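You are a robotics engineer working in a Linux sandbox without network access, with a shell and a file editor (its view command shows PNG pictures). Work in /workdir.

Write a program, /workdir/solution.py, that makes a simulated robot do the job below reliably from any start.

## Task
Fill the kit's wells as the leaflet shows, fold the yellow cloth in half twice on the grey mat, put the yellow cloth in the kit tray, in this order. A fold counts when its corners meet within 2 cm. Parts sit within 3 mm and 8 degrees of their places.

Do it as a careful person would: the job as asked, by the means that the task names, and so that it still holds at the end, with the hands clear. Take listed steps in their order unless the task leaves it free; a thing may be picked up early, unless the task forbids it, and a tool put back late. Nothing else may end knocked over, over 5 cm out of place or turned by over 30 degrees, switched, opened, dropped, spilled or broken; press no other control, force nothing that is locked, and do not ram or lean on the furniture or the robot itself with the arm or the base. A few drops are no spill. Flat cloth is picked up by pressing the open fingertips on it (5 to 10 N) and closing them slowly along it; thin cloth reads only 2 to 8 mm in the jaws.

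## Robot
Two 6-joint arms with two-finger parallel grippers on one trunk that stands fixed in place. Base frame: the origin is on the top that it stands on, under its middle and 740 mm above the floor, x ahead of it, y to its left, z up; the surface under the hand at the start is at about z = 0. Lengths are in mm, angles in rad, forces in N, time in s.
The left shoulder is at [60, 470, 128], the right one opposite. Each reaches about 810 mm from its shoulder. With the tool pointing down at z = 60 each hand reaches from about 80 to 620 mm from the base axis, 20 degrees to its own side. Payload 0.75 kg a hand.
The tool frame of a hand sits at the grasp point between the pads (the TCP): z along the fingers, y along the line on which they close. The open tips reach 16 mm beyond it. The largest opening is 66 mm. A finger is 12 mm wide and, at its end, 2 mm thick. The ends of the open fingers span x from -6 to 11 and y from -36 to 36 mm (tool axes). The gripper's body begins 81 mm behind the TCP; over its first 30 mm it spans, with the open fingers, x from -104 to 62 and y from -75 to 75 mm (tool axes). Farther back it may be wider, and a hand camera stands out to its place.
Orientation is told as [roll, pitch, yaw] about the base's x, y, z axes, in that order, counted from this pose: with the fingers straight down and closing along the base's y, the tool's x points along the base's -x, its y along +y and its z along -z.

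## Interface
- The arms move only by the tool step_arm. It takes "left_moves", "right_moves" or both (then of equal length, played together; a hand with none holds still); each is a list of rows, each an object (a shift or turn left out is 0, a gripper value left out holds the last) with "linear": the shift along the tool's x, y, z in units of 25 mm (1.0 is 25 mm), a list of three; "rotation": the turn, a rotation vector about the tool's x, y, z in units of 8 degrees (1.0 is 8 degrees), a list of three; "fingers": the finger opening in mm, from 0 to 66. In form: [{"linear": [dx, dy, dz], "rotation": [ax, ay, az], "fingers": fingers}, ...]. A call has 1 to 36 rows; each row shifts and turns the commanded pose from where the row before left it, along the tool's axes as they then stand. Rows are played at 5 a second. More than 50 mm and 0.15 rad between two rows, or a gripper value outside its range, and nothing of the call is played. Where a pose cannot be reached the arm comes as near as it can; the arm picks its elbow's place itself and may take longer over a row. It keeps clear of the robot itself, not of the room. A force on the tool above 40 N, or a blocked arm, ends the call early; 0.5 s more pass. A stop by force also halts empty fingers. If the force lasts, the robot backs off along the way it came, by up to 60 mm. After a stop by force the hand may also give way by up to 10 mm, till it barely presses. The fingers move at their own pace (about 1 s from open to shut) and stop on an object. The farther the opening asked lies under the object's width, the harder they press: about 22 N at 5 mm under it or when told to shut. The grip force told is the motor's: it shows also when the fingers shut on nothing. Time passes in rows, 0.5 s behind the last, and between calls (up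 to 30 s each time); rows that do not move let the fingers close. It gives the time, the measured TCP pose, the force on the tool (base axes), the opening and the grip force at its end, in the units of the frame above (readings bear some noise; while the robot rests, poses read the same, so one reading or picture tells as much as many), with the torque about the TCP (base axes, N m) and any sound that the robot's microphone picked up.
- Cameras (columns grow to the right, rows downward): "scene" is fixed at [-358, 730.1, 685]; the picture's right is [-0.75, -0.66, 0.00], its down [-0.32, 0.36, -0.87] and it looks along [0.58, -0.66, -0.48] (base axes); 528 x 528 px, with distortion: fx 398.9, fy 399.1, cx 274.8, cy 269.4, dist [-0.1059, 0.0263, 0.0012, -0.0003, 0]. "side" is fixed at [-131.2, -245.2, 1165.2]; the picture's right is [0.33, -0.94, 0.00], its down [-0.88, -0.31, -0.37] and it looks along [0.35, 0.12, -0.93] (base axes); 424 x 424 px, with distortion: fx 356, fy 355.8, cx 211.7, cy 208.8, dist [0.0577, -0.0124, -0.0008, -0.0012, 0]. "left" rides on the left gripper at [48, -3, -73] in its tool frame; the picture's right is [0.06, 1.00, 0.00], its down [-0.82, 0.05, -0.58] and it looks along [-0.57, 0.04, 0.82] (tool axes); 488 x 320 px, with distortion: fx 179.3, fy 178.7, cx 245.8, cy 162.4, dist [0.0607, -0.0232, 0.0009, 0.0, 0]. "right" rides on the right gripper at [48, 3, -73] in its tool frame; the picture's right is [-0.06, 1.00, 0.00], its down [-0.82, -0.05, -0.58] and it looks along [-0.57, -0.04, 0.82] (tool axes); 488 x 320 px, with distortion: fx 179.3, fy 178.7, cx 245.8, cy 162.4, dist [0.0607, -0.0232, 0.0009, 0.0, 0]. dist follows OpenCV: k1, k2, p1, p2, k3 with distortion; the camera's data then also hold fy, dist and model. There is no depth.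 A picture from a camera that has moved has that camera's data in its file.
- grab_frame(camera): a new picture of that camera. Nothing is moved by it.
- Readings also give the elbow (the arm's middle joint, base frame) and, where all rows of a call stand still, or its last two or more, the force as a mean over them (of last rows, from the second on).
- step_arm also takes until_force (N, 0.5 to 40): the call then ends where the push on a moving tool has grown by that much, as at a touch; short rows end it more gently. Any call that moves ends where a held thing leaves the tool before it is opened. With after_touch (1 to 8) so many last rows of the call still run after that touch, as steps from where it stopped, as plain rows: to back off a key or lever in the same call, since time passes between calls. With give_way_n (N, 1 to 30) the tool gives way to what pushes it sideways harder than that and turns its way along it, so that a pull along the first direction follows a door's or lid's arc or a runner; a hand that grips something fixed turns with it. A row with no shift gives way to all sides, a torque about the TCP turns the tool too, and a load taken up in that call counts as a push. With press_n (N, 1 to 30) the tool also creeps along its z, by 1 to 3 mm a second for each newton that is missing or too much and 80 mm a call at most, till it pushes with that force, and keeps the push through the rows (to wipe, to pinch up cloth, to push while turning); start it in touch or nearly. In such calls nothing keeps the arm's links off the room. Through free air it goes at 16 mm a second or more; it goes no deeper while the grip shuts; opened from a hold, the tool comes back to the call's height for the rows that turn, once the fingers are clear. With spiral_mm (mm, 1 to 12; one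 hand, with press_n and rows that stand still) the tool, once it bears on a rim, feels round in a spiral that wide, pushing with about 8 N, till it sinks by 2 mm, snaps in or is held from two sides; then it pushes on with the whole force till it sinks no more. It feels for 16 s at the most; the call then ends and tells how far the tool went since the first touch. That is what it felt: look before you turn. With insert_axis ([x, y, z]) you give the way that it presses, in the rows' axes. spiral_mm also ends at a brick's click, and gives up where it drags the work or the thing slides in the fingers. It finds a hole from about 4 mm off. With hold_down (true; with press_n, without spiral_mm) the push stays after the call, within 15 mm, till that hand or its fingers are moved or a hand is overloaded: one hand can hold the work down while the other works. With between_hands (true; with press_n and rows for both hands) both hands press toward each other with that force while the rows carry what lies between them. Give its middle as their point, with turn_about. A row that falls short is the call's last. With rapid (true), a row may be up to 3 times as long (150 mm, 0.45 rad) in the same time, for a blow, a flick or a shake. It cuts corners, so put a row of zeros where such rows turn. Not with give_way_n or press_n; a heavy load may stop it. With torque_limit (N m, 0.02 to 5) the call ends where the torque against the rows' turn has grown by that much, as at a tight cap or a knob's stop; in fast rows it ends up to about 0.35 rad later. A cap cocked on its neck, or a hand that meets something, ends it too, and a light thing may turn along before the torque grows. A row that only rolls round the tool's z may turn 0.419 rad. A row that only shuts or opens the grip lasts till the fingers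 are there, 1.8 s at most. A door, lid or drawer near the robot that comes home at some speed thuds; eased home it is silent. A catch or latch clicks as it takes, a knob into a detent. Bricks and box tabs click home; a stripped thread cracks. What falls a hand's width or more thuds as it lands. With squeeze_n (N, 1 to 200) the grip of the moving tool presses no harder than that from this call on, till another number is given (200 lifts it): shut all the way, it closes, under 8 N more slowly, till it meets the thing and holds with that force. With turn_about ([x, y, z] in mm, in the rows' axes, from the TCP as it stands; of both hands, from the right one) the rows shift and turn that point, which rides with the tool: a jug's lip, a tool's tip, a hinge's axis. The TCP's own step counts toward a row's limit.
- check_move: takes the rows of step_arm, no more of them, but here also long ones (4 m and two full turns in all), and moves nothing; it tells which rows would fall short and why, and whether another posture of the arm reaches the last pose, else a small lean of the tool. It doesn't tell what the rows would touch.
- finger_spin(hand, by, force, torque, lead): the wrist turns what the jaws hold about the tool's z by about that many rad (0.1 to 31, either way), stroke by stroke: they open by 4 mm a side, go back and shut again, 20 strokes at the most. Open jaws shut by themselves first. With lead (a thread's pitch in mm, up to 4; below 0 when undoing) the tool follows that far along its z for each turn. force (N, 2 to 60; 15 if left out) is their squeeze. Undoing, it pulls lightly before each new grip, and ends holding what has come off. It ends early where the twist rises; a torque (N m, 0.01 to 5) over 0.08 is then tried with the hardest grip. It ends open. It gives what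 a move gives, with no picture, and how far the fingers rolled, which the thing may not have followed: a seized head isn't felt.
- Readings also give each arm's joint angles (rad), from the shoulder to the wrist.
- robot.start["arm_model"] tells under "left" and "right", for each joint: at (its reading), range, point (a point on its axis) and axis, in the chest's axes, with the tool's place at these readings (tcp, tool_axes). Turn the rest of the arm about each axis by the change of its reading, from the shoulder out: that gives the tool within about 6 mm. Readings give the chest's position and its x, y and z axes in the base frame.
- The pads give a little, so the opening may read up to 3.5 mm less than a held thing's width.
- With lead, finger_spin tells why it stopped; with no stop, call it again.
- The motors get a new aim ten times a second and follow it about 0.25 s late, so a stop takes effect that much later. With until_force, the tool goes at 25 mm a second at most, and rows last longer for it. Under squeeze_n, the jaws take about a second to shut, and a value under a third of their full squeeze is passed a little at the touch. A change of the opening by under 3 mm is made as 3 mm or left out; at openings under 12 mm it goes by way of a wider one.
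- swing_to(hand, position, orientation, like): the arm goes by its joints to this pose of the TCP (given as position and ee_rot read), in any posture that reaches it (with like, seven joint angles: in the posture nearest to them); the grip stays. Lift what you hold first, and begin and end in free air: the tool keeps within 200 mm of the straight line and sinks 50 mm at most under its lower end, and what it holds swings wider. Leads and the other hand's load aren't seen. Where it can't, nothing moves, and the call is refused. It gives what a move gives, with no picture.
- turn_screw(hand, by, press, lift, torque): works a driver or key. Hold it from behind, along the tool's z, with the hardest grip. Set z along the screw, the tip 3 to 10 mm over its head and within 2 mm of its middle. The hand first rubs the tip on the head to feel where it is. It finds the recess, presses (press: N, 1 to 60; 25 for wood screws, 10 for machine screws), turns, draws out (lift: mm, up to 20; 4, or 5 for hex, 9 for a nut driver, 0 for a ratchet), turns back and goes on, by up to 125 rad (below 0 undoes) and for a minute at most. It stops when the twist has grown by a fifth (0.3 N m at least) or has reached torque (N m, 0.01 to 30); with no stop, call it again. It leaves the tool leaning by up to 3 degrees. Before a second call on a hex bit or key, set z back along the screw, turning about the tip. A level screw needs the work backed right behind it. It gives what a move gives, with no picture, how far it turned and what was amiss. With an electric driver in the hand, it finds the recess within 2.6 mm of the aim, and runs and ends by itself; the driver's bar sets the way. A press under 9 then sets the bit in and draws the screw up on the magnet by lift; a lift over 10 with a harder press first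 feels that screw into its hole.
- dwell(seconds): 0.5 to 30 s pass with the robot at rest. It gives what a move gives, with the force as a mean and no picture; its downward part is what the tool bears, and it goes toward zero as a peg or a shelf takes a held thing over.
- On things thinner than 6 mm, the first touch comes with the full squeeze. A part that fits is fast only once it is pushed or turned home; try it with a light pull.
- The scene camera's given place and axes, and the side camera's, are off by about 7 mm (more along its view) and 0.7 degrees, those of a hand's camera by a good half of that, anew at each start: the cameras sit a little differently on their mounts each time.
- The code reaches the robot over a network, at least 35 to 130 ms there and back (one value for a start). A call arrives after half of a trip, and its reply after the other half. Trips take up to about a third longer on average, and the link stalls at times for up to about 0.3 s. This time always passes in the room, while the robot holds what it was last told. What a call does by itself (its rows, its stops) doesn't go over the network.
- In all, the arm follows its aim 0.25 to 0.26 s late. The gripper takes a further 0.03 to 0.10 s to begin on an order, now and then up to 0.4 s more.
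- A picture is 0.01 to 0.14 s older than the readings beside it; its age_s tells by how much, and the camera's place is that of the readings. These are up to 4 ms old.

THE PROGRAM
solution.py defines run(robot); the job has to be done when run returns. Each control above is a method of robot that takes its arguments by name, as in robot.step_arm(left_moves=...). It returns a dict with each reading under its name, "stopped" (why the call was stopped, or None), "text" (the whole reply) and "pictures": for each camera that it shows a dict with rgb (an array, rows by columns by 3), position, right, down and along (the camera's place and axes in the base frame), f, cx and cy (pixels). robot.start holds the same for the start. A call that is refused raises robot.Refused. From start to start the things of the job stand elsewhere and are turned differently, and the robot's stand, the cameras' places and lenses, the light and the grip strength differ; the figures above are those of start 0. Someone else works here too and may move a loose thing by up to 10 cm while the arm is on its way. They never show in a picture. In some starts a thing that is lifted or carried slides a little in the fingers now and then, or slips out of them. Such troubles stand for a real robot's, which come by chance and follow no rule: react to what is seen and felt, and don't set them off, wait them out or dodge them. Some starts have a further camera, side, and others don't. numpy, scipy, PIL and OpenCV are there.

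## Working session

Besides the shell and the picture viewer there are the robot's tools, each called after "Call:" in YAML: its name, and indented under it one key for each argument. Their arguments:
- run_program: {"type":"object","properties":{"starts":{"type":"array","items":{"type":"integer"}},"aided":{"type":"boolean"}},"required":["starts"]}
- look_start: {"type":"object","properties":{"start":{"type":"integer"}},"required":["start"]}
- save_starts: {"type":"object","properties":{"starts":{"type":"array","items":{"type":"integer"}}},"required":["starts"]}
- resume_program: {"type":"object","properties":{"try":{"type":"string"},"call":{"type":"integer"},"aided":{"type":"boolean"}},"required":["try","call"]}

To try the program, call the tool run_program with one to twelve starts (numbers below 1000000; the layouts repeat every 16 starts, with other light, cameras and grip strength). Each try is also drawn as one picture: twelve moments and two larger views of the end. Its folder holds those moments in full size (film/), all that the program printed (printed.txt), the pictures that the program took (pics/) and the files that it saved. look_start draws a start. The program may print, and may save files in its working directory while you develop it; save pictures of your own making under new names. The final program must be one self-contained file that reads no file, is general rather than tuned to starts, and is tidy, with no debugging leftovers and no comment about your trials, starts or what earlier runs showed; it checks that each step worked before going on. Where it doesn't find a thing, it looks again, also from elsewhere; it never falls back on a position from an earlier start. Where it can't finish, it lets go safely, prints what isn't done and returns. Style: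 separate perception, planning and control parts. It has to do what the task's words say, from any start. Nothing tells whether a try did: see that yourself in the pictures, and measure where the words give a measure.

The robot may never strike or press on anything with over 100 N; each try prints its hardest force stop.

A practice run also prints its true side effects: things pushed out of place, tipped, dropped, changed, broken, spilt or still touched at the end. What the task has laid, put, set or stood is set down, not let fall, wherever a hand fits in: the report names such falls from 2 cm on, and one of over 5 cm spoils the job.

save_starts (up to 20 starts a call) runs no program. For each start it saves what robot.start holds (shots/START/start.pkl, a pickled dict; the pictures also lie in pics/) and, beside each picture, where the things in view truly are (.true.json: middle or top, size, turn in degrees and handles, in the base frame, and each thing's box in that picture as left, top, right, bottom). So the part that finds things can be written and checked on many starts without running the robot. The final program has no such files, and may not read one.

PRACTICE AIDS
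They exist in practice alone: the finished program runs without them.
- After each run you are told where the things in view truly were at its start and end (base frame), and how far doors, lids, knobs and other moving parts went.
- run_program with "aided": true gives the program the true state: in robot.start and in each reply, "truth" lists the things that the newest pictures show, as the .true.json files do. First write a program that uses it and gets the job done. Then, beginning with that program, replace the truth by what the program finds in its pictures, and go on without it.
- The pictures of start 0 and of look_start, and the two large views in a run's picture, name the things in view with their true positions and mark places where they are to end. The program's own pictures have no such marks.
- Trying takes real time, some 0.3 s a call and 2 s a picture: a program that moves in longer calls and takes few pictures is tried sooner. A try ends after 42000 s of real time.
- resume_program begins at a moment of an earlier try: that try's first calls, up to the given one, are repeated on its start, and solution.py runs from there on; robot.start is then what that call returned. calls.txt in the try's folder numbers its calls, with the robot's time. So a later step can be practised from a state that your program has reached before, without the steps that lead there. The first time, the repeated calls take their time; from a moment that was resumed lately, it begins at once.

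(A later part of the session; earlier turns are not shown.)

```bash
cd /workdir && cat src/55_cloth_plans.py
```

```text
# ======================================================================================
# Planning: sweeps with the cloth
# ======================================================================================

# How a hand may lean: about the line on which its fingers close, and toward the inner finger.
PINCH_LEANS = grid([0, -7, 7, -14, 14, -21, 21, -28, 28], [0]) * DEG
FREE_LEANS = np.r_[grid([0, -7, 7, -14, 14, -21, 21, -28, 28, -38, 38, -50, 50], [0]), grid([0, -14, 14, -28, 28, -42, 42], [-18, 18]),
                   grid([0, -20, 20, -38, 38], [-38, 38])] * DEG
HOVER = 90.0
RELEASE_GAP, DRAW_OFF = 13.0, 24.0
IMPOSSIBLE = -500


class P_:
    gap = 42
    height = 6
    gap1, inset1, height1 = 44, 20, 7
    gap2, inset2, inset2open, lean2, height2, press2 = 44, 14, 8, 20, 9, 6
    stow_at, stow_gap, stow_z, stow_height, stow_lift = 124, 38, 5.5, 10, 58
    unroll, slant = 65, 0
    rounds = 14


@dataclass
class Stop:
    """A place that the fingertips pass and the way from them in which the inner finger lies.

    The hand may turn from that way by play.  If a slant is given, the fingers point inward by just that angle;
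    if pointing is, they point that way by its length or more.
    """
    point: np.ndarray
    inner: np.ndarray
    play: float = 0.0
    slant: float = None
    pointing: np.ndarray = None


@dataclass
class Sweep:
    """The tool poses of one hand from its pinch to its release; side is that of the inner finger along the tool's y."""
    poses: list
    surfaces: list
    side: int
    gap: float
    merit: float


def rate(room, ease=1.0):
    """What it costs to have this little room round an arm, and this little ease in its joints."""
    return room - 16 + 30 * np.minimum(ease - 0.3, 0) - 1e3 * ((room < 2) | (ease < 0.04))


class Choices:
    """All ways in which a hand can stand at each of its stops, and how good they are by room and reach."""

    def __init__(self, arm, scene, stops, gap, side):
        self.side, self.gap, self.stages = side, gap, []
        for stop in stops:
            body = tips = hand_points(gap if stop is stops[0] else 8)
            if stop is stops[-1] and self.stages:
                body = np.r_[body, hand_points(RELEASE_GAP + 5)[::2] - side * DRAW_OFF * Y]
            leans = FREE_LEANS if self.stages and stop.slant is None else PINCH_LEANS - [0, stop.slant or 0]
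            stances = np.array([(*lean, turn) for lean in leans for turn in {0, -stop.play, stop.play}])
            yaw = bearing(side * stop.inner) - np.pi / 2
            poses = [tool_pose(stop.point, yaw + turn, pitch, -side * toward) * Pose(-TIP) for pitch, toward, turn in stances]
            poses = [pose.shifted(max(0.1 - pose(tips)[:, 2].min(), 0) * Z) for pose in poses]
            joints = np.array([arm.joints(pose) for pose in poses])
            ease = np.array([arm.margin(q) for q in joints])
            if stop.pointing is not None:
                ease -= [(pose.R[:, 2] - stop.pointing) @ stop.pointing < 0 for pose in poses]
            kept = np.flatnonzero(ease >= min(0.04, ease.max()))
            poses, surfaces = [poses[index] for index in kept], np.float32([arm.surfaces(q, body) for q in joints[kept]])
            merit = rate(self.room(scene, surfaces), ease[kept]) - 5 * norm(stances[kept] * [1, 1.5, 3])
            if not self.stages:
                above = [arm.joints(pose.shifted(HOVER * Z)) for pose in poses]
                merit += rate(self.room(scene, np.array([arm.surfaces(q, body) for q in above])), np.array([arm.margin(q) for q in above])) / 2
                merit -= 20 * stances[kept, 0] ** 2
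            good = np.argsort(-merit)[:40]
            self.stages.append(([poses[index] for index in good], joints[kept][good], surfaces[good], merit[good], stances[kept, 0][good]))

    @staticmethod
    def room(scene, surfaces):
        return room_for(scene, np.maximum(surfaces[:, 0], [-np.inf, -np.inf, 0]))

    def best(self, stiffness, others=None):
        """The best sweep, if twisting the cloth costs stiffness and the other arm has these surfaces at the stops."""
        totals, trails, last = np.zeros(1), [[]], None
        for index, (_, joints, surfaces, merit, pitches) in enumerate(self.stages):
            if others is not None:
                merit = merit + rate(room_beside(others[index], surfaces))
            table = totals[:, None] + merit
            if last is not None:
                steps = abs(last[0][:, None] - joints)[..., 3:].max(-1)
                table = table - 6 * steps - 1e3 * (steps > 2.6) - stiffness * abs(last[1][:, None] - pitches)
            totals, trails, last = table.max(0), [trails[before] + [choice] for choice, before in enumerate(table.argmax(0))], (joints, pitches)
        chosen = list(zip(self.stages, trails[totals.argmax()]))
        return Sweep([stage[0][choice] for stage, choice in chosen], [stage[2][choice] for stage, choice in chosen],
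                     self.side, self.gap, totals.max())


def merit_of(sweeps):
    return sum(sweep.merit for sweep in sweeps.values())


def best_sweeps(arms, scene, stops, gap, stiffness):
    """The best way to take one hand, or both together, through their stops, leaning as room and reach need."""
    choices = {name: [Choices(arms[name], scene, own, gap, side) for side in (1, -1)] for name, own in stops.items()}

    def best(name, others=None):
        return max((choice.best(stiffness, others) for choice in choices[name]), key=lambda sweep: sweep.merit)

    alone = {name: best(name) for name in stops}
    if len(stops) == 1 or merit_of(alone) < IMPOSSIBLE:
        return alone
    plans = []
    for first, second in itertools.permutations(stops):
        plan = {first: best(first, [[stop.point + np.outer(np.arange(0, 240, 20), Z)] * 2 for stop in stops[second]])}
        for name, other in ((second, first), (first, second), (second, first)):
            plan[name] = best(name, plan[other].surfaces)
        plans.append(plan)
    return max(plans, key=merit_of)


def is_clear_between(arms, scene, sweeps):
    """Whether there is room and reach on the legs from stop to stop too."""
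    paths = joint_paths(arms, {name: sweep.poses for name, sweep in sweeps.items()}, 200)
    surfaces = {name: np.array([arms[name].surfaces(q, hand_points(8)) for q in path]) for name, path in paths.items()}
    if len(sweeps) == 2 and min(room_beside(*pair) for pair in zip(*surfaces.values())) <= 0:
        return False
    return all(Choices.room(scene, surfaces[name]).min() > 0 and min(map(arms[name].margin, path)) > -0.1 for name, path in paths.items())


def plan_sweeps(arms, scene, stops, gap, stiffness=0.0):
    """The sweeps through the stops; None if there is no room or reach for them."""
    for part in ({name: own[:1] for name, own in stops.items()}, stops):
        sweeps = best_sweeps(arms, scene, part, gap, stiffness)
        if merit_of(sweeps) < IMPOSSIBLE:
            return None
    if not is_clear_between(arms, scene, sweeps):
        LOG("not clear between")
        return None
    return sweeps


# ======================================================================================
# Planning: spreading the cloth
# ======================================================================================

def turning(start, end, share):
    return heading(bearing(start) + share * wrap(bearing(end) - bearing(start)))


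def place_for_square(scene):
    """Where on the mat the cloth can be spread, with room for the hands beyond its far edge."""
    far_edge = grid([132], np.linspace(-170, 170, 12), [5])
    squares = [placed(x, 165, 0) for x in range(255, 210, -5)]
    return next((square for square in squares if room_for(scene, square(far_edge)) > 10), squares[-1])


def pull_options(outline, scene, square, last):
    """Corners and shifts to draw them outward by, those first that take up most slack and leave the cloth nearest to its place."""
    corners, options = outline.outer_corners(), []
    for index, corner in enumerate(corners):
        others = np.roll([other.tip for other in corners], -index, 0)[1:]
        spans, full = norm(corner.tip - others), (CLOTH_SIDE - 4) * np.sqrt([1, 2, 1])
        ways = unit(np.linspace(unit(corner.tip - others[0]), unit(corner.tip - others[2]), 9))
        for shift in (ways[:, None] * np.arange(30, 340, 15)[:, None]).reshape(-1, 3):
            goal = corner.tip + shift
            drawn = norm(goal - others)
            tips = np.r_[[goal], goal + np.minimum(drawn, full)[:, None] * unit(others - goal)]
            taken_up = np.minimum(drawn - spans, np.maximum(np.minimum(4 * (full - spans - 6), 1.2 * (full - spans) + 30), 0))
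            merit = taken_up @ [1, 0.5, 1] * (0.6 + 0.4 * corner.merit) * (0.4 if norm(corner.tip - last) < 60 else 1)
            (x, y, _), middle = square.inverse()([goal, tips.mean(0)])
            merit -= norm(middle * [1, 0.6, 0]) ** 2 / 60 + (abs(x) - 0.75 * abs(y)) ** 2 / 80 + 0.05 * norm(shift)
            if x < 146 and y < 222:
                options.append((merit, corner, shift, tips))
    for _, corner, shift, tips in sorted(options, key=lambda option: -option[0]):
        trail = np.r_[np.linspace(tips, np.roll(tips, 1, 0), 12).reshape(-1, 3), np.linspace(corner.tip, tips[0], 12)]
        if room_for(scene, trail + 6 * Z) > 6 and (abs(scene.mat.inverse()(tips[0])) <= MAT_HALF + 1).all():
            yield corner, shift


def plan_pulls(arms, scene, outline, square, last):
    """Sweeps with which a fingertip draws a corner outward over the table, the best first."""
    for corner, shift in itertools.islice(pull_options(outline, scene, square, last), 0, 90, 3):
        point = outline.foothold(corner.tip, corner.inward, 12)
        for name, yaw in itertools.product(arms if point is not None else (), np.array([0, 90, 45, -45]) * DEG):
            sweeps = plan_sweeps(arms, scene, {name: [Stop(place, heading(yaw), slant=0) for place in (point, point + shift)]}, 0, 20)
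            if sweeps:
                LOG("PULL", name, corner.tip, shift, WHICH(corner), round(norm(point - corner.tip)))
                yield "pull", sweeps
                break


def edge_options(outline, creased):
    """Pairs of corners to lift the cloth by, anticlockwise, those first that are likeliest to be the ends of one of its edges.

    Each comes with whether that is sure, which it isn't near the creased places.
    """
    corners, options = outline.corners(), []
    merits = {corner: corner.merit * all(norm((corner.tip - place)[:2]) > 70 for place in creased) for corner in corners}
    for first, second in itertools.permutations(corners, 2):
        edge, way = outline.edge(first, second), unit(second.tip - first.tip)
        if len(edge) <= len(outline.points) / 2 and 225 < norm(second.tip - first.tip) < 345:
            passed = max([c.merit for c in corners if 0 < (c.place - first.place) % len(outline.points) < len(edge) + 30], default=0)
            bow = abs(np.cross(edge - first.tip, way)[:, 2]).max()
            straight, whole = np.exp(-(bow / 30) ** 2), np.exp(-((norm(np.diff(edge, axis=0)).sum() - CLOTH_SIDE) / 30) ** 2)
            sure = min(merits[first], merits[second]) > 0.45 + 0.2 * way[1] and bow < 24 and whole > 0.5
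            options.append((merits[first] + merits[second] + straight + whole - 0.5 * passed + sure * (3 - way[1] / 2), first, second, sure))
    return [option[1:] for option in sorted(options, key=lambda option: -option[0])]


def spread_stops(pinches, place):
    """Stops that lift the cloth till it hangs from both hands, and lay it out along a frame's x, with the held edge tucked in at its origin."""
    way = np.sign(place.R[0, 0])
    ends = np.array([pinches[name].point for name in ("right", "left")])
    across, half, stops = unit(ends[1] - ends[0]), norm(ends[1] - ends[0]) / 2, {}
    inner = np.sign(pinches["left"].inner @ np.cross(across, Z)) * way * place.R[:, 0]
    path = [(-268, 300), (-258, 240), (-215, 218), (-113, 105), (-40, 25), (0, P_.height)]
    for name, side in (("right", -1), ("left", 1)):
        pinch = pinches[name]
        halfway = (ends.mean(0) + place(path[0][0] * X)) / 2 + side * (half - 3) * turning(across, way * place.R[:, 1], 0.5)
        stops[name] = [pinch, Stop(pinch.point - side * 3 * across + 70 * Z, pinch.inner, 20 * DEG),
                       Stop(halfway + 220 * Z, turning(pinch.inner, inner, 0.5), 20 * DEG)]
        stops[name] += [Stop(place([x, way * side * half, z]), inner) for x, z in path]
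    return stops


def plan_spread(arms, scene, outline, square, first, second):
    """The sweeps that spread the cloth by a pair of corners, away from the robot or toward it; None if there are none."""
    inner = np.cross(Z, unit(second.tip - first.tip))
    points = [outline.foothold(corner.tip, inner, P_.gap) for corner in (first, second)]
    if any(point is None for point in points) or norm(points[0] - points[1]) < 190:
        return None
    options = [("spread away", ("right", "left"), placed(103, 0, 0))]
    options += [("spread near", ("left", "right"), placed(x, y, np.pi)) for x, y in ((-155, 40), (-145, 30), (-130, 30), (-120, 10))]
    for kind, names, place in options:
        pinches = {name: Stop(point, inner) for name, point in zip(names, points)}
        sweeps = unit(pinches["left"].point - pinches["right"].point)[1] > -0.2 and plan_sweeps(
            arms, scene, spread_stops(pinches, square * place), P_.gap)
        if sweeps:
            LOG("SPREAD", 1 if "away" in kind else -1, place.p, round(merit_of(sweeps)), names, [(c.tip[:2], WHICH(c)) for c in (first, second)],
                [np.round(s.poses[-1].R[:2, 2] * 100) for s in sweeps.values()])
            return kind, sweeps
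    return None


def plan_unroll(arms, scene, outline, way):
    """The sweep with which fingertips draw the spread cloth away (way 1) or near (-1), so that a tuck in the trailing edge rolls out."""
    edge, _ = line_across(*outline.quad(way * X)[1:3])
    for shift in grid([P_.unroll, 50], [0, 20, -20, 40, -40, 60, -60], [0]) @ edge.R.T:
        border = outline.points[::10] + shift
        if room_for(scene, border + 3 * Z) > 4 and (abs(scene.mat.inverse()(border)) <= MAT_HALF + 1).all():
            sweeps = plan_sweeps(arms, scene, {"left": [Stop(edge(-25 * X) + step, edge.R[:, 1]) for step in (0, shift)]}, 60, 20)
            if sweeps:
                LOG("UNROLL", way, shift)
                return "slide away" if way > 0 else "slide near", sweeps
    return None


def plan_flex(arms, scene, outline):
    """The sweep that raises a ridge in the corner that will lie lowest and flattens it again, which takes out a curl."""
    corner, ahead, _, beside = outline.quad(X)
    inner = unit(beside - corner)
    stop = Stop(corner + (7 + P_.gap1 / 2) * inner + 13 * unit(ahead - corner), inner)
    plans = list(filter(None, (plan_sweeps(arms, scene, {name: [stop]}, P_.gap1 + 6) for name in arms)))
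    LOG("FLEX", stop.point, [(list(plan), round(merit_of(plan)), np.round(list(plan.values())[0].poses[0].R[:2, 2] * 100)) for plan in plans])
    return ("flex", {name: replace(sweep, gap=P_.gap1) for name, sweep in max(plans, key=merit_of).items()}) if plans else None


def in_a_row(made, kind):
    return len(list(itertools.takewhile(lambda move: move.startswith(kind), made[::-1])))


def opening_moves(arms, scene, outline, square, left_at, made):
    """Ways to open the cloth further, the best first, each as its kind and its sweeps.

    made lists the kinds of move so far, and left_at is where the fingers last let go.
    """
    pulled, slid, share = in_a_row(made, "pull"), in_a_row(made, "slide"), outline.area / CLOTH_SIDE ** 2
    if (in_a_row(made, "spread") and share > 0.75) or (0 < slid < 3 and share < 0.95):
        way = 1 if made[-1].endswith("near") else -1
        yield from filter(None, (plan_unroll(arms, scene, outline, sign * way) for sign in (1, -1)))
    pulls = plan_pulls(arms, scene, outline, square, left_at[-1] if pulled else np.inf)
    if len(made) < 2 or (share > 0.9 and pulled < 4):
        yield from itertools.islice(pulls, 1)
    for first, second, sure in edge_options(outline, [] if pulled or slid else left_at)[:5] if share > 0.4 else []:
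        if sure or pulled >= 5:
            yield from filter(None, [plan_spread(arms, scene, outline, square, first, second)])
    yield from pulls


# ======================================================================================
# Planning: folding the cloth
# ======================================================================================

def laying_stops(line, spots, hang, laid, height):
    """Stops that pinch the cloth at spots along a frame's y, lift it till it hangs, and lay it down behind another frame.

    Its free end brushes the table in passing and so trails flat, and the rest comes down drawn tight.
    """
    stops = {}
    for name, y in spots.items():
        slack, back = y - np.sign(y), -laid.R[:, 0]
        sweep = laid([(-hang - 45, slack, hang + 22), (-hang - 22, slack, hang), (-hang + 20, slack, hang - 14)])
        stops[name] = ([Stop(line(y * Y), -line.R[:, 0]), Stop(line([0, slack, hang + 20]), -line.R[:, 0])]
                       + [Stop(point, back) for point in sweep]
                       + [Stop(point, back, slant=P_.slant * DEG) for point in laid([(-22, slack, 26), (0, slack, height)])])
    return stops


def line_across(start, end):
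    """A frame midway between two points with its y toward the second, and half their distance."""
    return placed(*(start + end)[:2] / 2, bearing(np.cross(end - start, Z))), norm(end - start) / 2


def first_plan(arms, scene, options, gap):
    """The sweeps for the first of some sets of stops that has any."""
    sweeps = next(filter(None, (plan_sweeps(arms, scene, stops, gap, 20) for stops in options)), None)
    LOG("PLAN", sweeps and (round(merit_of(sweeps)), {n: (s.poses[-1](TIP), np.round(s.poses[0].R[:, 2] * 100), np.round(s.poses[-1].R[:, 2] * 100)) for n, s in sweeps.items()}))
    return sweeps


def plan_first_fold(arms, scene, outline):
    """The sweeps that pinch the flat cloth at both ends of its middle line, so that its halves hang together, and lay it down so."""
    tips = outline.quad(X)
    line, half = line_across(*(tips[[0, 3]] + tips[[1, 2]]) / 2)
    spots = {"right": P_.inset1 - half, "left": half - P_.inset1}
    places = [placed(x, y, -37 * DEG) * Pose(50 * X) for x, y in ((210, 112), (212, 124), (198, 112), (200, 126), (225, 124))]
    return first_plan(arms, scene, (laying_stops(line, spots, 155 - P_.gap1 / 2, laid, P_.height1) for laid in places), P_.gap1)


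def gate_of(scene):
    """A frame in the gap between the mast and the nearest part in its well, with its x on the way into the tray's bay."""
    part = min(PARTS, key=lambda part: norm(scene.tray(part.well.p)))
    well = at_height(scene.tray(part.well.p), 0)
    return line_across(ROBOT_FOOTPRINTS[0][2] * unit(well), well - part.radius * unit(well))[0]


def plan_second_fold(arms, scene, outline):
    """The sweeps that pinch both layers of the strip at the ends of its middle line, and lay it down facing the gate.

    At the open side the hand leans outward, so that the lower ends of its fingertips bear hard on the edges of both layers.
    """
    tips = outline.quad(gate_of(scene).R[:, 0])
    line, half = line_across(*(tips[[0, 3]] + tips[[1, 2]]) / 2)
    ends = line.inverse()(outline.points)
    edge = np.median(ends[(abs(abs(ends[:, 0]) - P_.gap2 / 2) < 12) & (ends[:, 1] < 0), 1])
    LOG("edge", edge + half, "width", half - edge)
    spots = {"right": half - P_.inset2, "left": edge + P_.inset2open}

    def stops_at(laid):
        stops = laying_stops(line, spots, 155 - P_.gap2 / 2, laid, P_.height2)
        stops["left"][0].pointing = np.sin(P_.lean2 * DEG) * line.R[:, 1]
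        return stops
    places = [placed(x, y, yaw * DEG) for x, y, yaw in ((182, 58, -128), (190, 55, -135), (172, 72, -135), (195, 70, -128), (172, 58, -150))]
    return first_plan(arms, scene, map(stops_at, places), P_.gap2)


def plan_stow(arms, scene, outline, deeper=0):
    """The sweep that takes the folded cloth by its raised fold and draws it low over the rim into the tray's bay, so that it never hangs."""
    gate = gate_of(scene)
    tips = outline.quad(gate.R[:, 0])
    back, edge = (tips[0] + tips[3]) / 2, line_across(*tips[1:3])[0]
    point = edge([edge.inverse()(back)[0] + P_.stow_at + (P_.stow_gap - deeper) / 2, 0, 0 if deeper else P_.stow_z])
    pinch = Stop(point, -edge.R[:, 0], slant=0)
    stops = [pinch, Stop(pinch.point + edge.R @ [5, 0, 25], pinch.inner)]
    stops += [Stop(gate([x, 0, z]), -gate.R[:, 0]) for x, z in ((-25, P_.stow_lift - 5), (40, P_.stow_lift))]
    stops += [Stop(scene.tray(point), scene.tray.R @ heading(turn * DEG), slant=slant) for point, turn, slant in
              (((-42, 55, P_.stow_lift), 75, None), ((-38, -10, 48), 90, None), ((-34, -42, 30), 90, 0), ((-32, -62, TRAY_FLOOR + P_.stow_height), 90, 0))]
    return first_plan(arms, scene, [{"right": stops}], P_.stow_gap + deeper)


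def cloth_lookouts(arm, spot, spread):
    """Tool poses from which a hand's camera sees the table round a spot, strip by strip, from as nearly above as it can."""
    toward = np.sign(arm.shoulder[1])
    poses = []
    for x, y in np.array([(-0.45, 0.95), (0.45, 0.3), (-0.45, -0.3), (0.45, -0.95)]) * [spread, toward * spread]:
        target = at_height(spot, 0) + [x, y, 0]
        options = (gaze(arm, target + [0, toward * 70, height] + back * unit((arm.shoulder - target) * [1, 1, 0]), target, -toward * 90 * DEG)
                   for back in (0, 40, -40, 80, -80, 120, 170, 230, 300) for height in (330, 290))
        poses += itertools.islice((pose for pose in options if arm.margin(arm.joints(pose)) > 0.06), 1)
    return poses


def gaze(arm, eye, spot, yaw):
    """A tool pose with the camera at eye that has a spot in the part of its picture that the fingers leave free."""
    level = tool_pose([0, 0, 0], yaw).R
    sight, wanted = level @ unit([-0.25, 0, 1]), unit(spot - eye)
    R = rotation(unit(np.cross(sight, wanted)) * np.arccos(sight @ wanted)) @ level
    return Pose(eye - R @ arm.mount.p, R)
```

```bash
cd /workdir && cat src/84_cloth.py
```

```text
# ======================================================================================
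# The job: the cloth
# ======================================================================================

PARKS = {"left": tool_pose([300, 400, 230], -60 * DEG), "right": tool_pose([260, -330, 230], 45 * DEG)}


class Grips:
    """The hands as they pinch, carry and release the cloth."""

    def __init__(self, driver, scene):
        self.driver, self.scene, self.hands = driver, scene, driver.hands

    def park(self, name):
        if norm(self.hands[name].goal.p - PARKS[name].p) > 30:
            self.driver.swing(self.scene, name, PARKS[name], FULL_GAP)

    def approach(self, sweeps, outline):
        """Brings the hands above their pinches; tells if the cloth still lies there."""
        if "right" not in sweeps:
            self.park("right")
        elif norm((self.hands["left"].goal.p - sweeps["right"].poses[0].p)[:2]) < 300:
            self.park("left")
        for name in sorted(sweeps, reverse=True):
            self.driver.swing(self.scene, name, sweeps[name].poses[0].shifted(HOVER * Z), sweeps[name].gap)
        return not any([outline.has_moved(self.driver.look(name)) for name in sweeps])

    def set_down(self, sweeps, tolerance, force):
        """Presses the fingertips on the cloth with a force; with none, they just stand at their height."""
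        above = {name: sweep.poses[0].shifted(12 * Z) for name, sweep in sweeps.items()}
        self.driver.move({name: pose.shifted(20 * Z) for name, pose in above.items()}, speed=120)
        for name in sweeps:
            self.hands[name].accept()
        if self.driver.move(above, speed=50):
            raise Hindered("a hand met something")
        self.driver.settle(above, tolerance=tolerance, tries=4, upright=0 if force else 1)
        self.driver.move({name: sweep.poses[0] for name, sweep in sweeps.items()}, speed=25)
        LOG("touch", *[f"{name[0]} {(sweep.poses[0].inverse()(self.hands[name].pose(TIP)) - TIP) * [1, -sweep.side, -1]}" for name, sweep in sweeps.items()])
        if force:
            self.driver.press(sweeps, force)

    def pinch(self, sweeps, tolerance=1.0, force=6):
        """Presses the open fingertips on the cloth and shuts them along it."""
        self.set_down(sweeps, tolerance, force)
        self.driver.shut_slowly(sweeps)

    def clasp(self, sweeps, force=0):
        """Shuts the outer finger on a fold that lies before the inner one."""
        self.set_down(sweeps, 1.2, force)
        self.driver.slide_fingers({name: sweep.side for name, sweep in sweeps.items()}, 0)

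    def flex(self, sweeps):
        """Draws the cloth toward the inner finger with the outer one, and out again."""
        self.set_down(sweeps, 1.5, 6)
        for change in (-20, 6):
            self.driver.slide_fingers({name: sweep.side for name, sweep in sweeps.items()}, P_.gap1 + change)
            SNAP("flex", placed(0, 0, 0), tuple(sweeps))
        self.driver.relax()
        self.lift(sweeps)

    def slide(self, sweeps):
        """Draws the cloth along under the fingertips."""
        self.set_down(sweeps, 3.0, 6)
        self.driver.move({name: sweep.poses[1] for name, sweep in sweeps.items()}, speed=60)
        LOG("slid", [(self.hands[name].pose(TIP), self.hands[name].force) for name in sweeps])
        self.driver.relax()
        self.lift(sweeps)

    def carry(self, sweeps, first, last=None, speed=110):
        """Takes the hands through some of their stops together, to the end even if the cloth slips from one."""
        routes = {name: sweep.poses[first:last] for name, sweep in sweeps.items()}
        for _ in range(4):
            if not self.driver.move(routes, speed):
                return
            passed = min(np.argmin([norm(pose.p - self.hands[name].pose.p) for pose in route]) for name, route in routes.items())
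            routes = {name: route[passed:] for name, route in routes.items()}

    def land(self, sweeps):
        """Corrects the height at which the hands have come to rest."""
        self.driver.settle({name: sweep.poses[-1] for name, sweep in sweeps.items()}, tolerance=1.5, tries=2, upright=1)
        LOG("landed", {name: (self.hands[name].pose(TIP) - sweep.poses[-1](TIP), self.hands[name].gap) for name, sweep in sweeps.items()})

    def lift(self, names):
        self.driver.move({name: self.hands[name].goal.shifted(70 * Z) for name in names}, speed=80)

    def let_go(self, sweeps, drawn):
        """Opens the hands a little and draws them on, so that the pinched ridge falls over as a fold; if not drawn it stays raised."""
        self.driver.grip({name: self.hands[name].gap + RELEASE_GAP for name in sweeps})
        if drawn:
            self.driver.move({name: self.hands[name].goal.shifted(3 * Z - DRAW_OFF * sweep.side * unit(sweep.poses[-1].R[:, 1] * [1, 1, 0]))
                              for name, sweep in sweeps.items()}, speed=60)
        self.lift(sweeps)


class Cloth:
    """Spreads and folds the cloth, and lays it in the tray."""

    def __init__(self, driver, scene, views):
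        self.driver, self.scene, self.arms = driver, scene, driver.arms
        self.grips = Grips(driver, scene)
        self.square, self.left_at = place_for_square(scene), []
        self.outline = Outline(views, scene, scene.mat.p, 500, 4)

    def look(self, spot, spread, name="left"):
        """Finds the cloth's outline round a spot."""
        self.grips.park(OTHER[name])
        views = []
        for _ in range(3):
            for pose in cloth_lookouts(self.arms[name], spot, spread):
                self.driver.swing(self.scene, name, pose, FULL_GAP)
                views.append(self.driver.look(name))
            self.outline = Outline(views, self.scene, spot, 400, 2)
            if self.outline.sure.mean() > 0.97:
                break
            spot = self.outline.points[~self.outline.sure].mean(0)
        LOOKED(self, len(views))

    def take(self, sweeps, grasp, *manner):
        """Grasps the cloth; tells if all hands hold it, and else leaves them clear of it."""
        if not (sweeps and self.grips.approach(sweeps, self.outline)):
            return False
        grasp(sweeps, *manner)
        self.driver.relax()
        hands = [self.driver.hands[name] for name in sweeps]
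        LOG("pinched", *[f"{hand.name[0]} {round(hand.force[2])}N gap {hand.gap}" for hand in hands])
        if min(hand.gap for hand in hands) > 0.7:
            return True
        LOG("MISSED")
        self.driver.slide_fingers(dict.fromkeys(sweeps, 0), max(sweep.gap for sweep in sweeps.values()) + 4)
        self.grips.lift(sweeps)
        return False

    def open_further(self, kind, sweeps):
        """Makes one of the opening moves; tells if it could."""
        if not kind.startswith("spread"):
            if not self.grips.approach(sweeps, self.outline):
                return False
            (self.grips.flex if kind == "flex" else self.grips.slide)(sweeps)
        elif self.take(sweeps, self.grips.pinch, 2.0, 5):
            self.grips.carry(sweeps, 1, speed=130)
            self.grips.land(sweeps)
            self.grips.let_go(sweeps, drawn=True)
        else:
            return False
        self.left_at = [sweep.poses[-1](TIP) for sweep in sweeps.values()]
        return True

    def flatten(self):
        """Draws the cloth out by its corners, and spreads it by two if need be; gives the first fold's sweeps once it lies flat."""
        failures, made = 0, []
        for _ in range(P_.rounds):
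            moves = opening_moves(self.arms, self.scene, self.outline, self.square, self.left_at, made)
            if self.outline.is_flat():
                flex = not {"flex", "spread near"} & set(made) and plan_flex(self.arms, self.scene, self.outline)
                sweeps = not flex and plan_first_fold(self.arms, self.scene, self.outline)
                if sweeps:
                    return sweeps
                moves = itertools.chain([flex] if flex else [], moves)
            kind, sweeps = next(itertools.islice(moves, failures // 2, None), (None, None))
            try:
                done = sweeps and self.open_further(kind, sweeps)
            except Hindered as reason:
                LOG("HINDERED", reason)
                self.driver.relax()
                self.grips.lift(sweeps)
                done = False
            failures, made = (0, made + [kind]) if done else (failures + 1, made)
            self.look(self.expected(kind, sweeps) if done else self.outline.centre, 150)
        return None

    def expected(self, kind, sweeps):
        """Where the cloth's middle should lie after an opening move."""
        start, end = (np.mean([sweep.poses[index](TIP) for sweep in sweeps.values()], 0) for index in (0, -1))
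        if kind.startswith("spread"):
            return end + (130 if kind.endswith("near") else -130) * X
        return self.square.p - 20 * X if kind == "pull" else self.outline.centre + end - start

    def lay(self, sweeps, tag, drawn, grasp, *manner):
        if not self.take(sweeps, grasp, *manner):
            return False
        SNAP(tag + " pinch", placed(0, 0, 0), ())
        self.grips.carry(sweeps, 1, -4, speed=100)
        SNAP(tag + " hang", placed(0, 0, 0), ())
        self.grips.carry(sweeps, -4, speed=100)
        self.grips.land(sweeps)
        SNAP(tag + " land", placed(0, 0, 0), ())
        self.grips.let_go(sweeps, drawn)
        return True

    def look_behind(self, sweeps):
        """Finds the outline of the folded cloth where the sweeps have laid it."""
        end, way = (np.mean([sweep.poses[index](TIP) for sweep in sweeps.values()], 0) for index in (-1, -3))
        self.look((end + way) / 2, 90 if len(sweeps) == 2 else 50, "right" if end[1] < -100 else "left")
```

```bash
cd /workdir && cat src/10_geometry.py src/20_parts.py src/45_find_cloth.py
```

```text
"""Fill the cleaning kit's wells, fold the yellow cloth twice and lay it in the kit tray.

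The file has five parts: geometry and the known shapes, perception, planning, control, and the job
that ties them together.  Lengths are in mm, angles in rad unless a name says otherwise.
"""
import copy
import itertools
from dataclasses import dataclass, field

import cv2
import numpy as np
from scipy.ndimage import gaussian_filter1d, map_coordinates, minimum_filter1d
from scipy.spatial import cKDTree
from scipy.spatial.transform import Rotation

# ======================================================================================
# Geometry and known shapes
# ======================================================================================

X, Y, Z = np.eye(3)
DEG = np.pi / 180
POINTING_DOWN = np.diag([-1.0, 1.0, -1.0])


class Unfinished(Exception):
    """A step of the job could not be done."""


class Hindered(Unfinished):
    """A move could not be made as planned; another may do."""


def rotation(vector):
    return cv2.Rodrigues(np.asarray(vector, float))[0]


def rotation_vector(matrix):
    return Rotation.from_matrix(matrix).as_rotvec()


def norm(vectors):
    return np.linalg.norm(vectors, axis=-1)


def unit(vectors):
    vectors = np.asarray(vectors, float)
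    return vectors / np.maximum(norm(vectors), 1e-9)[..., None]


def wrap(angle):
    return (angle + np.pi) % (2 * np.pi) - np.pi


def heading(angle):
    """Level unit vectors at these angles from the x axis."""
    return np.stack([np.cos(angle), np.sin(angle), np.zeros_like(angle, float)], -1)


def bearing(vector):
    return np.arctan2(vector[1], vector[0])


def at_height(point, z):
    return np.array([point[0], point[1], z], float)


def grid(*axes):
    return np.array(list(itertools.product(*axes)), float)


class Pose:
    """A rigid placement; calling it maps points from its own frame to the outer one."""

    def __init__(self, p=(0, 0, 0), R=np.eye(3)):
        self.p, self.R = np.array(p, float), np.array(R, float)

    def __call__(self, points):
        return np.asarray(points, float) @ self.R.T + self.p

    def __mul__(self, other):
        return Pose(self(other.p), self.R @ other.R)

    def inverse(self):
        return Pose(-self.R.T @ self.p, self.R.T)

    def shifted(self, shift):
        return Pose(self.p + shift, self.R)

    def nudged(self, twist):
        """Shifted by twist[:3] and turned about its own origin by twist[3:]."""
        return Pose(self.p + twist[:3], rotation(twist[3:]) @ self.R)

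    @property
    def yaw(self):
        return bearing(self.R[:, 0])

    @property
    def facing(self):
        """The yaw of a tool pose: the way that the hand's camera looks."""
        return wrap(bearing(self.R[:, 1]) - np.pi / 2)


def placed(x, y, yaw):
    """The pose of a thing that stands on the table."""
    return Pose([x, y, 0], rotation(yaw * Z))


def tool_pose(position, yaw, pitch=0.0, roll=0.0):
    """A tool pose; with no pitch and roll the fingers point down, and the camera looks along yaw."""
    return Pose(position, Rotation.from_euler("xyz", [roll, pitch, yaw]).as_matrix() @ POINTING_DOWN)


def robust_fit(residuals, start, prior, spread, scale, rounds=5):
    """Gauss-Newton fit that plays down residuals beyond scale; prior and spread hold each unknown."""
    x = np.array(start, float)
    for _ in range(rounds):
        r = residuals(x)
        jacobian = np.array([residuals(x + step) - r for step in np.diag(spread * 1e-3)]).T * 1e3
        weight = 1 / (scale ** 2 + r ** 2) / 4
        hessian = jacobian.T @ (jacobian * weight[:, None]) + np.eye(len(x))
        x = x - spread * np.linalg.solve(hessian, jacobian.T @ (weight * r) + (x - prior) / spread)
    return x


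class Arm:
    """Kinematics of one arm, and the errors by which its true pose differs from the one read.

    The errors are six joint offsets, two bends under the arm's weight, the shift and tilt of its
    foot and the shift and turn of the hand's camera.
    """

    ERROR_SPREAD = np.r_[np.array([1.5, 1, 1, 3, 2, 3, 0.5, 0.5]) * DEG, 3, 3, 2, 0.2 * DEG, 0.2 * DEG,
                         4, 4, 4, np.full(3, 0.4 * DEG)]

    def __init__(self, model, chest):
        joints = [0, 1, 3, 4, 5, 6]
        shoulder, elbow, wrist = np.array(model["point"])[[1, 3, 5]]
        self.shoulder = shoulder + chest
        self.upper, self.fore = norm(elbow - shoulder), norm(wrist - elbow)
        self.hand = norm(model["tcp"] - wrist)
        outward = np.cross(model["axis"][1], Z)
        self.bend = np.arctan2((elbow - shoulder) @ outward, (elbow - shoulder)[2]) - model["at"][1]
        self.limits = np.array(model["range"])[joints]
        self.errors = np.zeros(len(self.ERROR_SPREAD))
        self.mount = None

    def elbow_and_wrist(self, q):
        outward = heading(q[0])
        upper, fore = q[1] + self.bend, q[1] + q[2]
        elbow = self.shoulder + self.upper * (np.sin(upper) * outward + np.cos(upper) * Z)
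        return elbow, elbow + self.fore * (np.sin(fore) * outward + np.cos(fore) * Z)

    def read_pose(self, q):
        """The tool pose that the robot tells at these joint angles."""
        R = (rotation(q[0] * Z) @ rotation((q[1] + q[2]) * Y)
             @ rotation(q[3] * Z) @ rotation(q[4] * Y) @ rotation(q[5] * Z))
        return Pose(self.elbow_and_wrist(q)[1] + self.hand * R[:, 2], R)

    def read_joints(self, pose):
        """Inverse of read_pose, elbow up and wrist bent down; the arm is stretched if too short."""
        wrist = pose.p - self.hand * pose.R[:, 2] - self.shoulder
        reach = norm(wrist)
        cosines = np.array([self.upper ** 2 + reach ** 2 - self.fore ** 2, self.fore ** 2 + reach ** 2 - self.upper ** 2])
        raised, lowered = np.arccos(np.clip(cosines / (2 * reach * np.array([self.upper, self.fore])), -1, 1))
        waist, slope = bearing(wrist), np.arccos(wrist[2] / reach)
        shoulder, fore = slope - raised - self.bend, slope + lowered
        W = (rotation(waist * Z) @ rotation(fore * Y)).T @ pose.R
        return np.array([waist, shoulder, fore - shoulder, np.arctan2(W[1, 2], W[0, 2]),
                         np.arccos(np.clip(W[2, 2], -1, 1)), np.arctan2(W[2, 1], -W[2, 0])])

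    def levers(self, q):
        """How far the arm's weight hangs out from the shoulder and from the elbow, about 0 to 1."""
        fore = np.sin(q[1] + q[2])
        return np.array([0.6 * np.sin(q[1] + self.bend) + 0.4 * fore, fore])

    def joint_errors(self, q, errors):
        return errors[:6] + np.r_[0, errors[6:8] * (self.levers(q) - [0.5, 0.9]), 0, 0, 0]

    def foot_error(self, errors):
        tilt = rotation([errors[11], errors[12], 0])
        return Pose(errors[8:11] + self.shoulder - tilt @ self.shoulder, tilt)

    def true_pose(self, q, errors=None):
        errors = self.errors if errors is None else errors
        return self.foot_error(errors) * self.read_pose(q + self.joint_errors(q, errors))

    def true_mount(self, errors=None):
        """The hand camera's pose in the tool frame."""
        return self.mount.nudged((self.errors if errors is None else errors)[13:])

    def joints(self, pose):
        """The joint readings at which the tool truly has this pose."""
        q = self.read_joints(self.foot_error(self.errors).inverse() * pose)
        return q - self.joint_errors(q, self.errors)

    def margin(self, q):
        """The least angle left to a joint's end, a stretched elbow or a straight wrist."""
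        return min((q - self.limits[:, 0]).min(), (self.limits[:, 1] - q).min(),
                   q[2] - self.bend - 0.2, q[4] - 0.2, 2.0 - abs(q[3]))

    def within_reach(self, q):
        return np.clip(q, np.maximum(self.limits[:, 0] + 0.02, [-9, -9, self.bend + 0.1, -9, -9, -9]), self.limits[:, 1] - 0.02)

    def surfaces(self, q, body):
        """Points on the forearm and those of body, given in the tool frame: where they truly are, and where the robot takes them to be."""
        elbow, wrist = self.elbow_and_wrist(q)
        side = np.cross(Z, heading(q[0]))
        under = unit(np.cross(wrist - elbow, side))
        forearm = np.linspace(elbow, wrist, 14)[:, None] + 35 * np.array([side, -side, under, -under])
        return np.array([np.r_[pose(body), forearm.reshape(-1, 3)] for pose in (self.true_pose(q), self.read_pose(q))])


# A finger's cross-sections in the tool frame: z, least x, greatest x, thickness beyond the opening.
FINGER_SECTIONS = [(16, -1, 9, 2), (-10, -10, 17, 12), (-40, -20, 34, 24), (-70, -20, 30, 24)]
# A finger as the hand's camera sees it: two convex pieces, with y counted from the opening.
FINGER_PIECES = np.array([[(9.3, 0, 16.3), (-1, 0, 16.3), (9.3, 2, 16.3), (15, 11, -10), (17.5, 17, -27), (-25, 5, -60), (0, 30, -55)],
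                          [(17, 14, -20), (17.5, 17, -27), (20, 30, -36), (17, 60, -40), (-20, 110, -58), (-25, 5, -60), (0, 5, -20)]])
TIP = np.array([4.0, 0.0, 16.0])
PAD = np.array([4.0, 0.0, 10.0])
FULL_GAP = 66.0

TRAY_RIM = np.array([133.4, 127.8, 30.4])
TRAY_FOOT = np.array([130.2, 126.1, 5.0])
TRAY_INSIDE = np.array([129.2, 123.5])
TRAY_FLOOR = 4.0
FOAM_FRONT, FOAM_TOP = 65.7, 28.5
WELLS_X = 100.5
MAT_HALF = np.array([310.0, 460.0, 0.0])
LEAFLET_HALF = np.array([96.5, 210.0, 0.0])
LEAFLET_HEIGHT = 265.0
CLOTH_SIDE = 300.0


def hand_points(gap):
    """Points on those faces of a hand that can meet something, in the tool frame."""
    sections = np.array(FINGER_SECTIONS[::-1], float)
    fingers = []
    for z in (16, 7, -2, -11, -21, -32, -44, -57):
        low, high, thick = (np.interp(z, sections[:, 0], column) for column in sections.T[1:])
        sides = gap / 2 + np.linspace(0, thick, 2 + int(thick / 13))
        fingers.append(grid(np.linspace(low, high, 2 + int((high - low) / 13)), np.r_[sides, -sides], [z]))
    wrist = [48 * heading(np.arange(12) * np.pi / 6) + z * Z for z in (-125, -160, -195, -230)]
    return np.concatenate(fingers + wrist + [grid(np.linspace(-22, 28, 5), np.linspace(-78, 78, 13), [-72]),
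                                             grid([40, 52, 64], [-18, -6, 6, 18], [-68]),
                                             grid(np.linspace(-112, -36, 7), np.linspace(-33, 33, 6), [-85]),
                                             grid([-112, 66], [-30, 0, 30], [-115, -145])])


@dataclass(eq=False)
class Part:
    """A round part of the kit and its well.

    The profile runs from the foot up: height, radius, and the colour of the band below that height.
    The mark is the colour by which the part is found.
    """
    name: str
    well_y: float
    well_radius: float
    grip_height: float
    mark: str
    profile: list

    def __post_init__(self):
        self.heights, self.radii = np.array([ring[:2] for ring in self.profile], float).T
        self.height, self.radius = self.heights[-1], self.radii.max()
        self.well = Pose([WELLS_X, self.well_y, TRAY_FLOOR])

    def radius_at(self, z):
        return np.interp(z, self.heights, self.radii, left=0, right=0)

    def colour_at(self, z):
        return self.profile[np.clip(np.searchsorted(self.heights, z), 1, len(self.profile) - 1)][2]

    def rings(self, heights, spokes=12, beyond=0.0):
        """Points round the part at these heights, on its surface or so far beyond it."""
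        z, angle = grid(heights, np.arange(spokes) * 2 * np.pi / spokes).T
        return (self.radius_at(z)[:, None] + beyond) * heading(angle) + z[:, None] * Z

    def is_clear(self, points, eye, reaches, room):
        """Whether the line from each point toward the eye stays that much outside the part at these reaches."""
        line = points[:, None] + unit(eye - points)[:, None] * reaches[:, None]
        inside = (line[..., 2] > 0) & (line[..., 2] < self.height)
        return ~(inside & (norm(line[..., :2]) < self.radius_at(line[..., 2]) + room)).any(1)


# In the order of the leaflet's steps.
PARTS = [
    Part("swab tube", -57.6, 13.73, 62, "purple",
         [(0, 12.1, "pale"), (1, 13.1, "pale"), (71.7, 13.1, "pale"), (83.5, 13.1, "purple")]),
    Part("air blower", -9.6, 19.85, 38, "black",
         [(0, 16.1, "black"), (3.5, 17, "black"), (7.5, 17.9, "black"), (12.3, 18.7, "black"), (18, 19.1, "black"),
          (23.6, 19.2, "black"), (29.3, 18.8, "black"), (35, 18, "black"), (40.7, 16.6, "black"), (45.4, 15, "black"),
          (50.2, 12.7, "black"), (54, 10.1, "black"), (57.8, 6.1, "black"), (65.5, 6.1, "steel"), (69.5, 3, "steel"),
          (97.3, 1.5, "steel")]),
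    Part("dust brush", -99.4, 11.16, 41, "red",
         [(0, 9, "red"), (1, 10, "red"), (37.6, 10, "red"), (50.4, 9.5, "steel"), (69, 11.7, "black")]),
    Part("spray bottle", 98.6, 17.28, 52, "green",
         [(0, 15.6, "pale"), (1, 16.6, "pale"), (65.3, 16.6, "pale"), (76.7, 10.5, "pale"), (99.5, 10.5, "green")]),
    Part("putty jar", 45.4, 22.95, 37, "orange",
         [(0, 21, "rust"), (1, 22, "rust"), (8.6, 22, "rust"), (30, 22, "pale"), (44.7, 22, "orange")]),
]


# ======================================================================================
# Perception: the cloth
# ======================================================================================

@dataclass(eq=False)
class Corner:
    """A corner of the cloth's outline: its tip, the way into it, how much it looks like one of the cloth's own, and its place on the outline."""
    tip: np.ndarray
    inward: np.ndarray
    merit: float
    place: int


class Outline:
    """The outline of the cloth within a square round a spot, each place as the views from most nearly above show it."""

    def __init__(self, views, scene, spot, half, cell, height=1.5):
        self.origin, count = at_height(spot, height) - [half, half, 0], int(2 * half / cell)
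        axis = (np.arange(count) + 0.5) * cell - 0.5
        points = self.origin + np.stack(np.meshgrid(axis, axis, [0]), -1)[:, :, 0]
        values, weights = [], []
        for view in views:
            pixels, sight = view.project(points).astype(np.float32), points - view.pose.p
            values.append(cv2.remap(view.yellowness, pixels, None, cv2.INTER_LINEAR))
            weights.append(view.lookup(view.hidden, pixels)[1] * (300 * sight[..., 2] / norm(sight) ** 2) ** 16)
        best = np.max(weights, 0)
        value = np.average(values, 0, np.array(weights) + 1e-30)
        value[(best == 0) | (abs(scene.leaflet.inverse()(points)) < LEAFLET_HALF + 9 * Z).all(-1)] = 0
        size = (int(count * cell),) * 2
        self.unseen = cv2.copyMakeBorder(cv2.resize(np.uint8(best == 0), size)[1:-1, 1:-1], 1, 1, 1, 1, cv2.BORDER_CONSTANT, value=1)
        sheen = (value > 0.18) & (abs(scene.mat.inverse()(points)) < MAT_HALF + [-8, -8, 99]).all(-1)
        value = np.maximum(value, 0.6 * cv2.erode(np.uint8(sheen), np.ones((3, 3)), iterations=int(4 / cell)))
        mask = np.uint8(cv2.resize(value.astype(np.float32), size, interpolation=cv2.INTER_CUBIC) > 0.45)
        contours = cv2.findContours(mask, cv2.RETR_EXTERNAL, cv2.CHAIN_APPROX_NONE)[0]
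        contour = max(contours, key=cv2.contourArea, default=np.zeros((1, 1, 2), np.int32))
        self.area = cv2.contourArea(contour)
        self.mask = cv2.drawContours(np.zeros_like(mask), [contour], 0, 1, -1)
        self.centre = self.origin * [1, 1, 0] + np.r_[np.argwhere(self.mask).mean(0)[::-1], 0]
        self.points = self.origin * [1, 1, 0] + self.evened(contour[::-1, 0])
        self.sure = self.at(cv2.dilate(self.unseen, np.ones((7, 7))), self.points) == 0

    @staticmethod
    def evened(contour):
        """Points 1 mm apart on a closed line of cells."""
        line = gaussian_filter1d(contour.astype(float), 1, axis=0, mode="wrap")
        line = np.r_[line, line[:1]]
        run = np.r_[0, np.cumsum(norm(np.diff(line, axis=0)))]
        steps = np.arange(0, max(run[-1], 1))
        return np.c_[np.interp(steps, run, line[:, 0]), np.interp(steps, run, line[:, 1]), 0 * steps]

    def at(self, image, points):
        cells = np.clip(np.rint(points - self.origin).astype(int), 0, len(image) - 1)
        return image[cells[..., 1], cells[..., 0]]

    def along(self, place, steps):
        return self.points[(place + np.asarray(steps)) % len(self.points)]

    def corners(self):
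        """The outline's outward corners, anticlockwise: the sharp ones, and those whose tip is tucked in."""
        places, found = np.arange(len(self.points)), []
        for step, corner_at in ((12, self.sharp_corner), (40, self.blunt_corner)):
            ahead, behind = (unit(self.along(places, sign * step) - self.points) for sign in (1, -1))
            opening = np.arctan2(np.cross(ahead, behind)[:, 2], (ahead * behind).sum(1)) % (2 * np.pi)
            sharpest = (opening == minimum_filter1d(opening, 7 + 2 * step, mode="wrap")) & (opening < 150 * DEG)
            found += map(corner_at, np.flatnonzero(sharpest & minimum_filter1d(self.sure, 31, mode="wrap")))
        kept = []
        for corner in sorted(found, key=lambda corner: -corner.merit):
            if all(norm(self.points[corner.place] - self.points[other.place]) > 28 for other in kept):
                kept.append(corner)
        return sorted(kept, key=lambda corner: corner.place)

    def outer_corners(self):
        """The four corners that lie farthest out along the diagonals, anticlockwise from the near right one; the cloth's own go first."""
        ways = heading((np.arange(4) - 1.5) * np.pi / 2)
        corners = self.corners() + [self.sharp_corner(place) for place in (self.points @ ways.T).argmax(0)]
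        return [max(corners, key=lambda corner: corner.tip @ way + 50 * corner.merit) for way in ways]

    def arms_at(self, place, first, last):
        """The outline's two stretches on either side of a place: their middles and ways, the angle between them and how crooked they are."""
        arms = np.array([self.along(place, sign * np.arange(first, last)) for sign in (1, -1)])
        half = (last - first) // 2
        middles, ways = arms.mean(1), unit(arms[:, half:].mean(1) - arms[:, :half].mean(1))
        angle = np.arctan2(np.cross(*ways)[2], ways[0] @ ways[1]) % (2 * np.pi)
        return middles, ways, angle, abs(np.cross(arms - middles[:, None], ways[:, None])[..., 2]).mean()

    def sharp_corner(self, place):
        middles, ways, angle, crooked = self.arms_at(place, 4, 27)
        blunt = abs(np.cross(self.points[place] - middles, ways)[:, 2]).mean()
        merit = np.exp(-((angle - 88 * DEG) / (30 * DEG)) ** 2 - (crooked / 0.8) ** 2 - (blunt / 3.5) ** 2)
        return Corner(self.points[place], unit(ways.sum(0)), merit, place)

    def blunt_corner(self, place):
        middles, ways, angle, crooked = self.arms_at(place, 30, 90)
        if abs(angle - 88 * DEG) > 45 * DEG:
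            return self.sharp_corner(place)
        tip = middles[0] + ways[0] * np.cross(middles[1] - middles[0], ways[1])[2] / np.sin(angle)
        merit = 0.6 * np.exp(-((angle - 85 * DEG) / (30 * DEG)) ** 2 - (crooked / 2) ** 2 - (norm(self.points - tip).min() / 25) ** 2)
        return Corner(tip, unit(ways.sum(0)), merit, place) if merit > 0.1 else self.sharp_corner(place)

    def edge(self, first, second):
        """The outline from one corner on to another."""
        return np.r_[[first.tip], self.along(first.place, np.arange(30, (second.place - first.place) % len(self.points) - 29)), [second.tip]]

    def foothold(self, tip, inner, gap):
        """The place nearest to a corner at which both fingertips, open by gap along inner, stand on the cloth; None if there is none."""
        axes = np.array([inner, np.cross(Z, inner)])
        steps = grid(np.arange(10, 75, 1.5), np.arange(-54, 55, 1.5))
        feet = np.r_[[(-gap / 2 - 7, 0)], grid([-gap / 2, gap / 2], [-13, 13])] @ axes
        steps = steps[self.at(self.mask, tip + steps[:, None] @ axes + feet).all(1)]
        return tip + steps[(abs(steps) @ [2.5, 1]).argmin()] @ axes if len(steps) else None

    def side_line(self, start, end):
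        """The straight line, in homogeneous form, that fits the outline between two of its corners."""
        x, y, _ = placed(*start[:2], bearing(end - start)).inverse()(self.points).T
        near = self.points[(abs(y) < 25) & (x > 15) & (x < norm(end - start) - 15)]
        along_x, along_y, x, y = cv2.fitLine(np.float32(np.r_[near, [start, end]][:, :2]), cv2.DIST_HUBER, 0, 0.01, 0.001).ravel().astype(float)
        return np.cross([x, y, 1], [along_x, along_y, 0])

    def quad(self, way):
        """The points in which the lines of the four sides meet, anticlockwise, the first side running most nearly in this way."""
        turn = cv2.minAreaRect(self.points[:, :2].astype(np.float32))[2] * DEG
        tips = self.points[(self.points @ heading(turn + (np.arange(4) + 0.5) * np.pi / 2).T).argmax(0)]
        lines = np.array([self.side_line(*ends) for ends in zip(tips, np.roll(tips, -1, 0))])
        meets = np.cross(np.roll(lines, 1, 0), lines)
        tips = np.nan_to_num(meets / (meets[:, 2:] + 1e-9)) * [1, 1, 0]
        return np.roll(tips, -(unit(np.roll(tips, -1, 0) - tips) @ way).argmax(), 0)

    def shape(self, way, depth=np.inf):
        """The lengths of the quad's sides, how far its first and last corner are from square, and how far the outline strays from it within a depth of these."""
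        tips = self.quad(way)
        sides = np.roll(tips, -1, 0) - tips
        beyond = np.cross(self.points[:, None] - tips, unit(sides))[..., 2]
        stray = abs(beyond.max(1))[-beyond[:, 3] < depth].max(initial=0)
        return norm(sides), np.arcsin(abs(unit(sides[[0, 2]]) @ unit(sides[3])).max()), stray

    def is_spread(self):
        """Whether the cloth lies flat and square, but for a tuck in its far edge."""
        (right, _, left, near), skew, stray = self.shape(X, 180)
        return 280 < near < 312 and min(left, right) > 215 and skew < 8 * DEG and stray < 11

    def is_flat(self):
        sides, skew, stray = self.shape(X)
        return sides.min() > 286 and sides.max() < 312 and skew < 3.5 * DEG and stray < 10.5

    def has_moved(self, view):
        """Whether a view shows bare table well inside the outline."""
        inside = np.argwhere(cv2.erode(self.mask, np.ones((21, 21)))[::4, ::4])[:, ::-1] * 4
        values, seen = view.lookup(view.yellowness, view.project(self.origin + np.c_[inside, np.zeros(len(inside))]))
        LOG("bare", seen.sum(), (values[seen] < 0.12).sum())
        return (values[seen] < 0.12).sum() > 25 + 0.03 * seen.sum()
```

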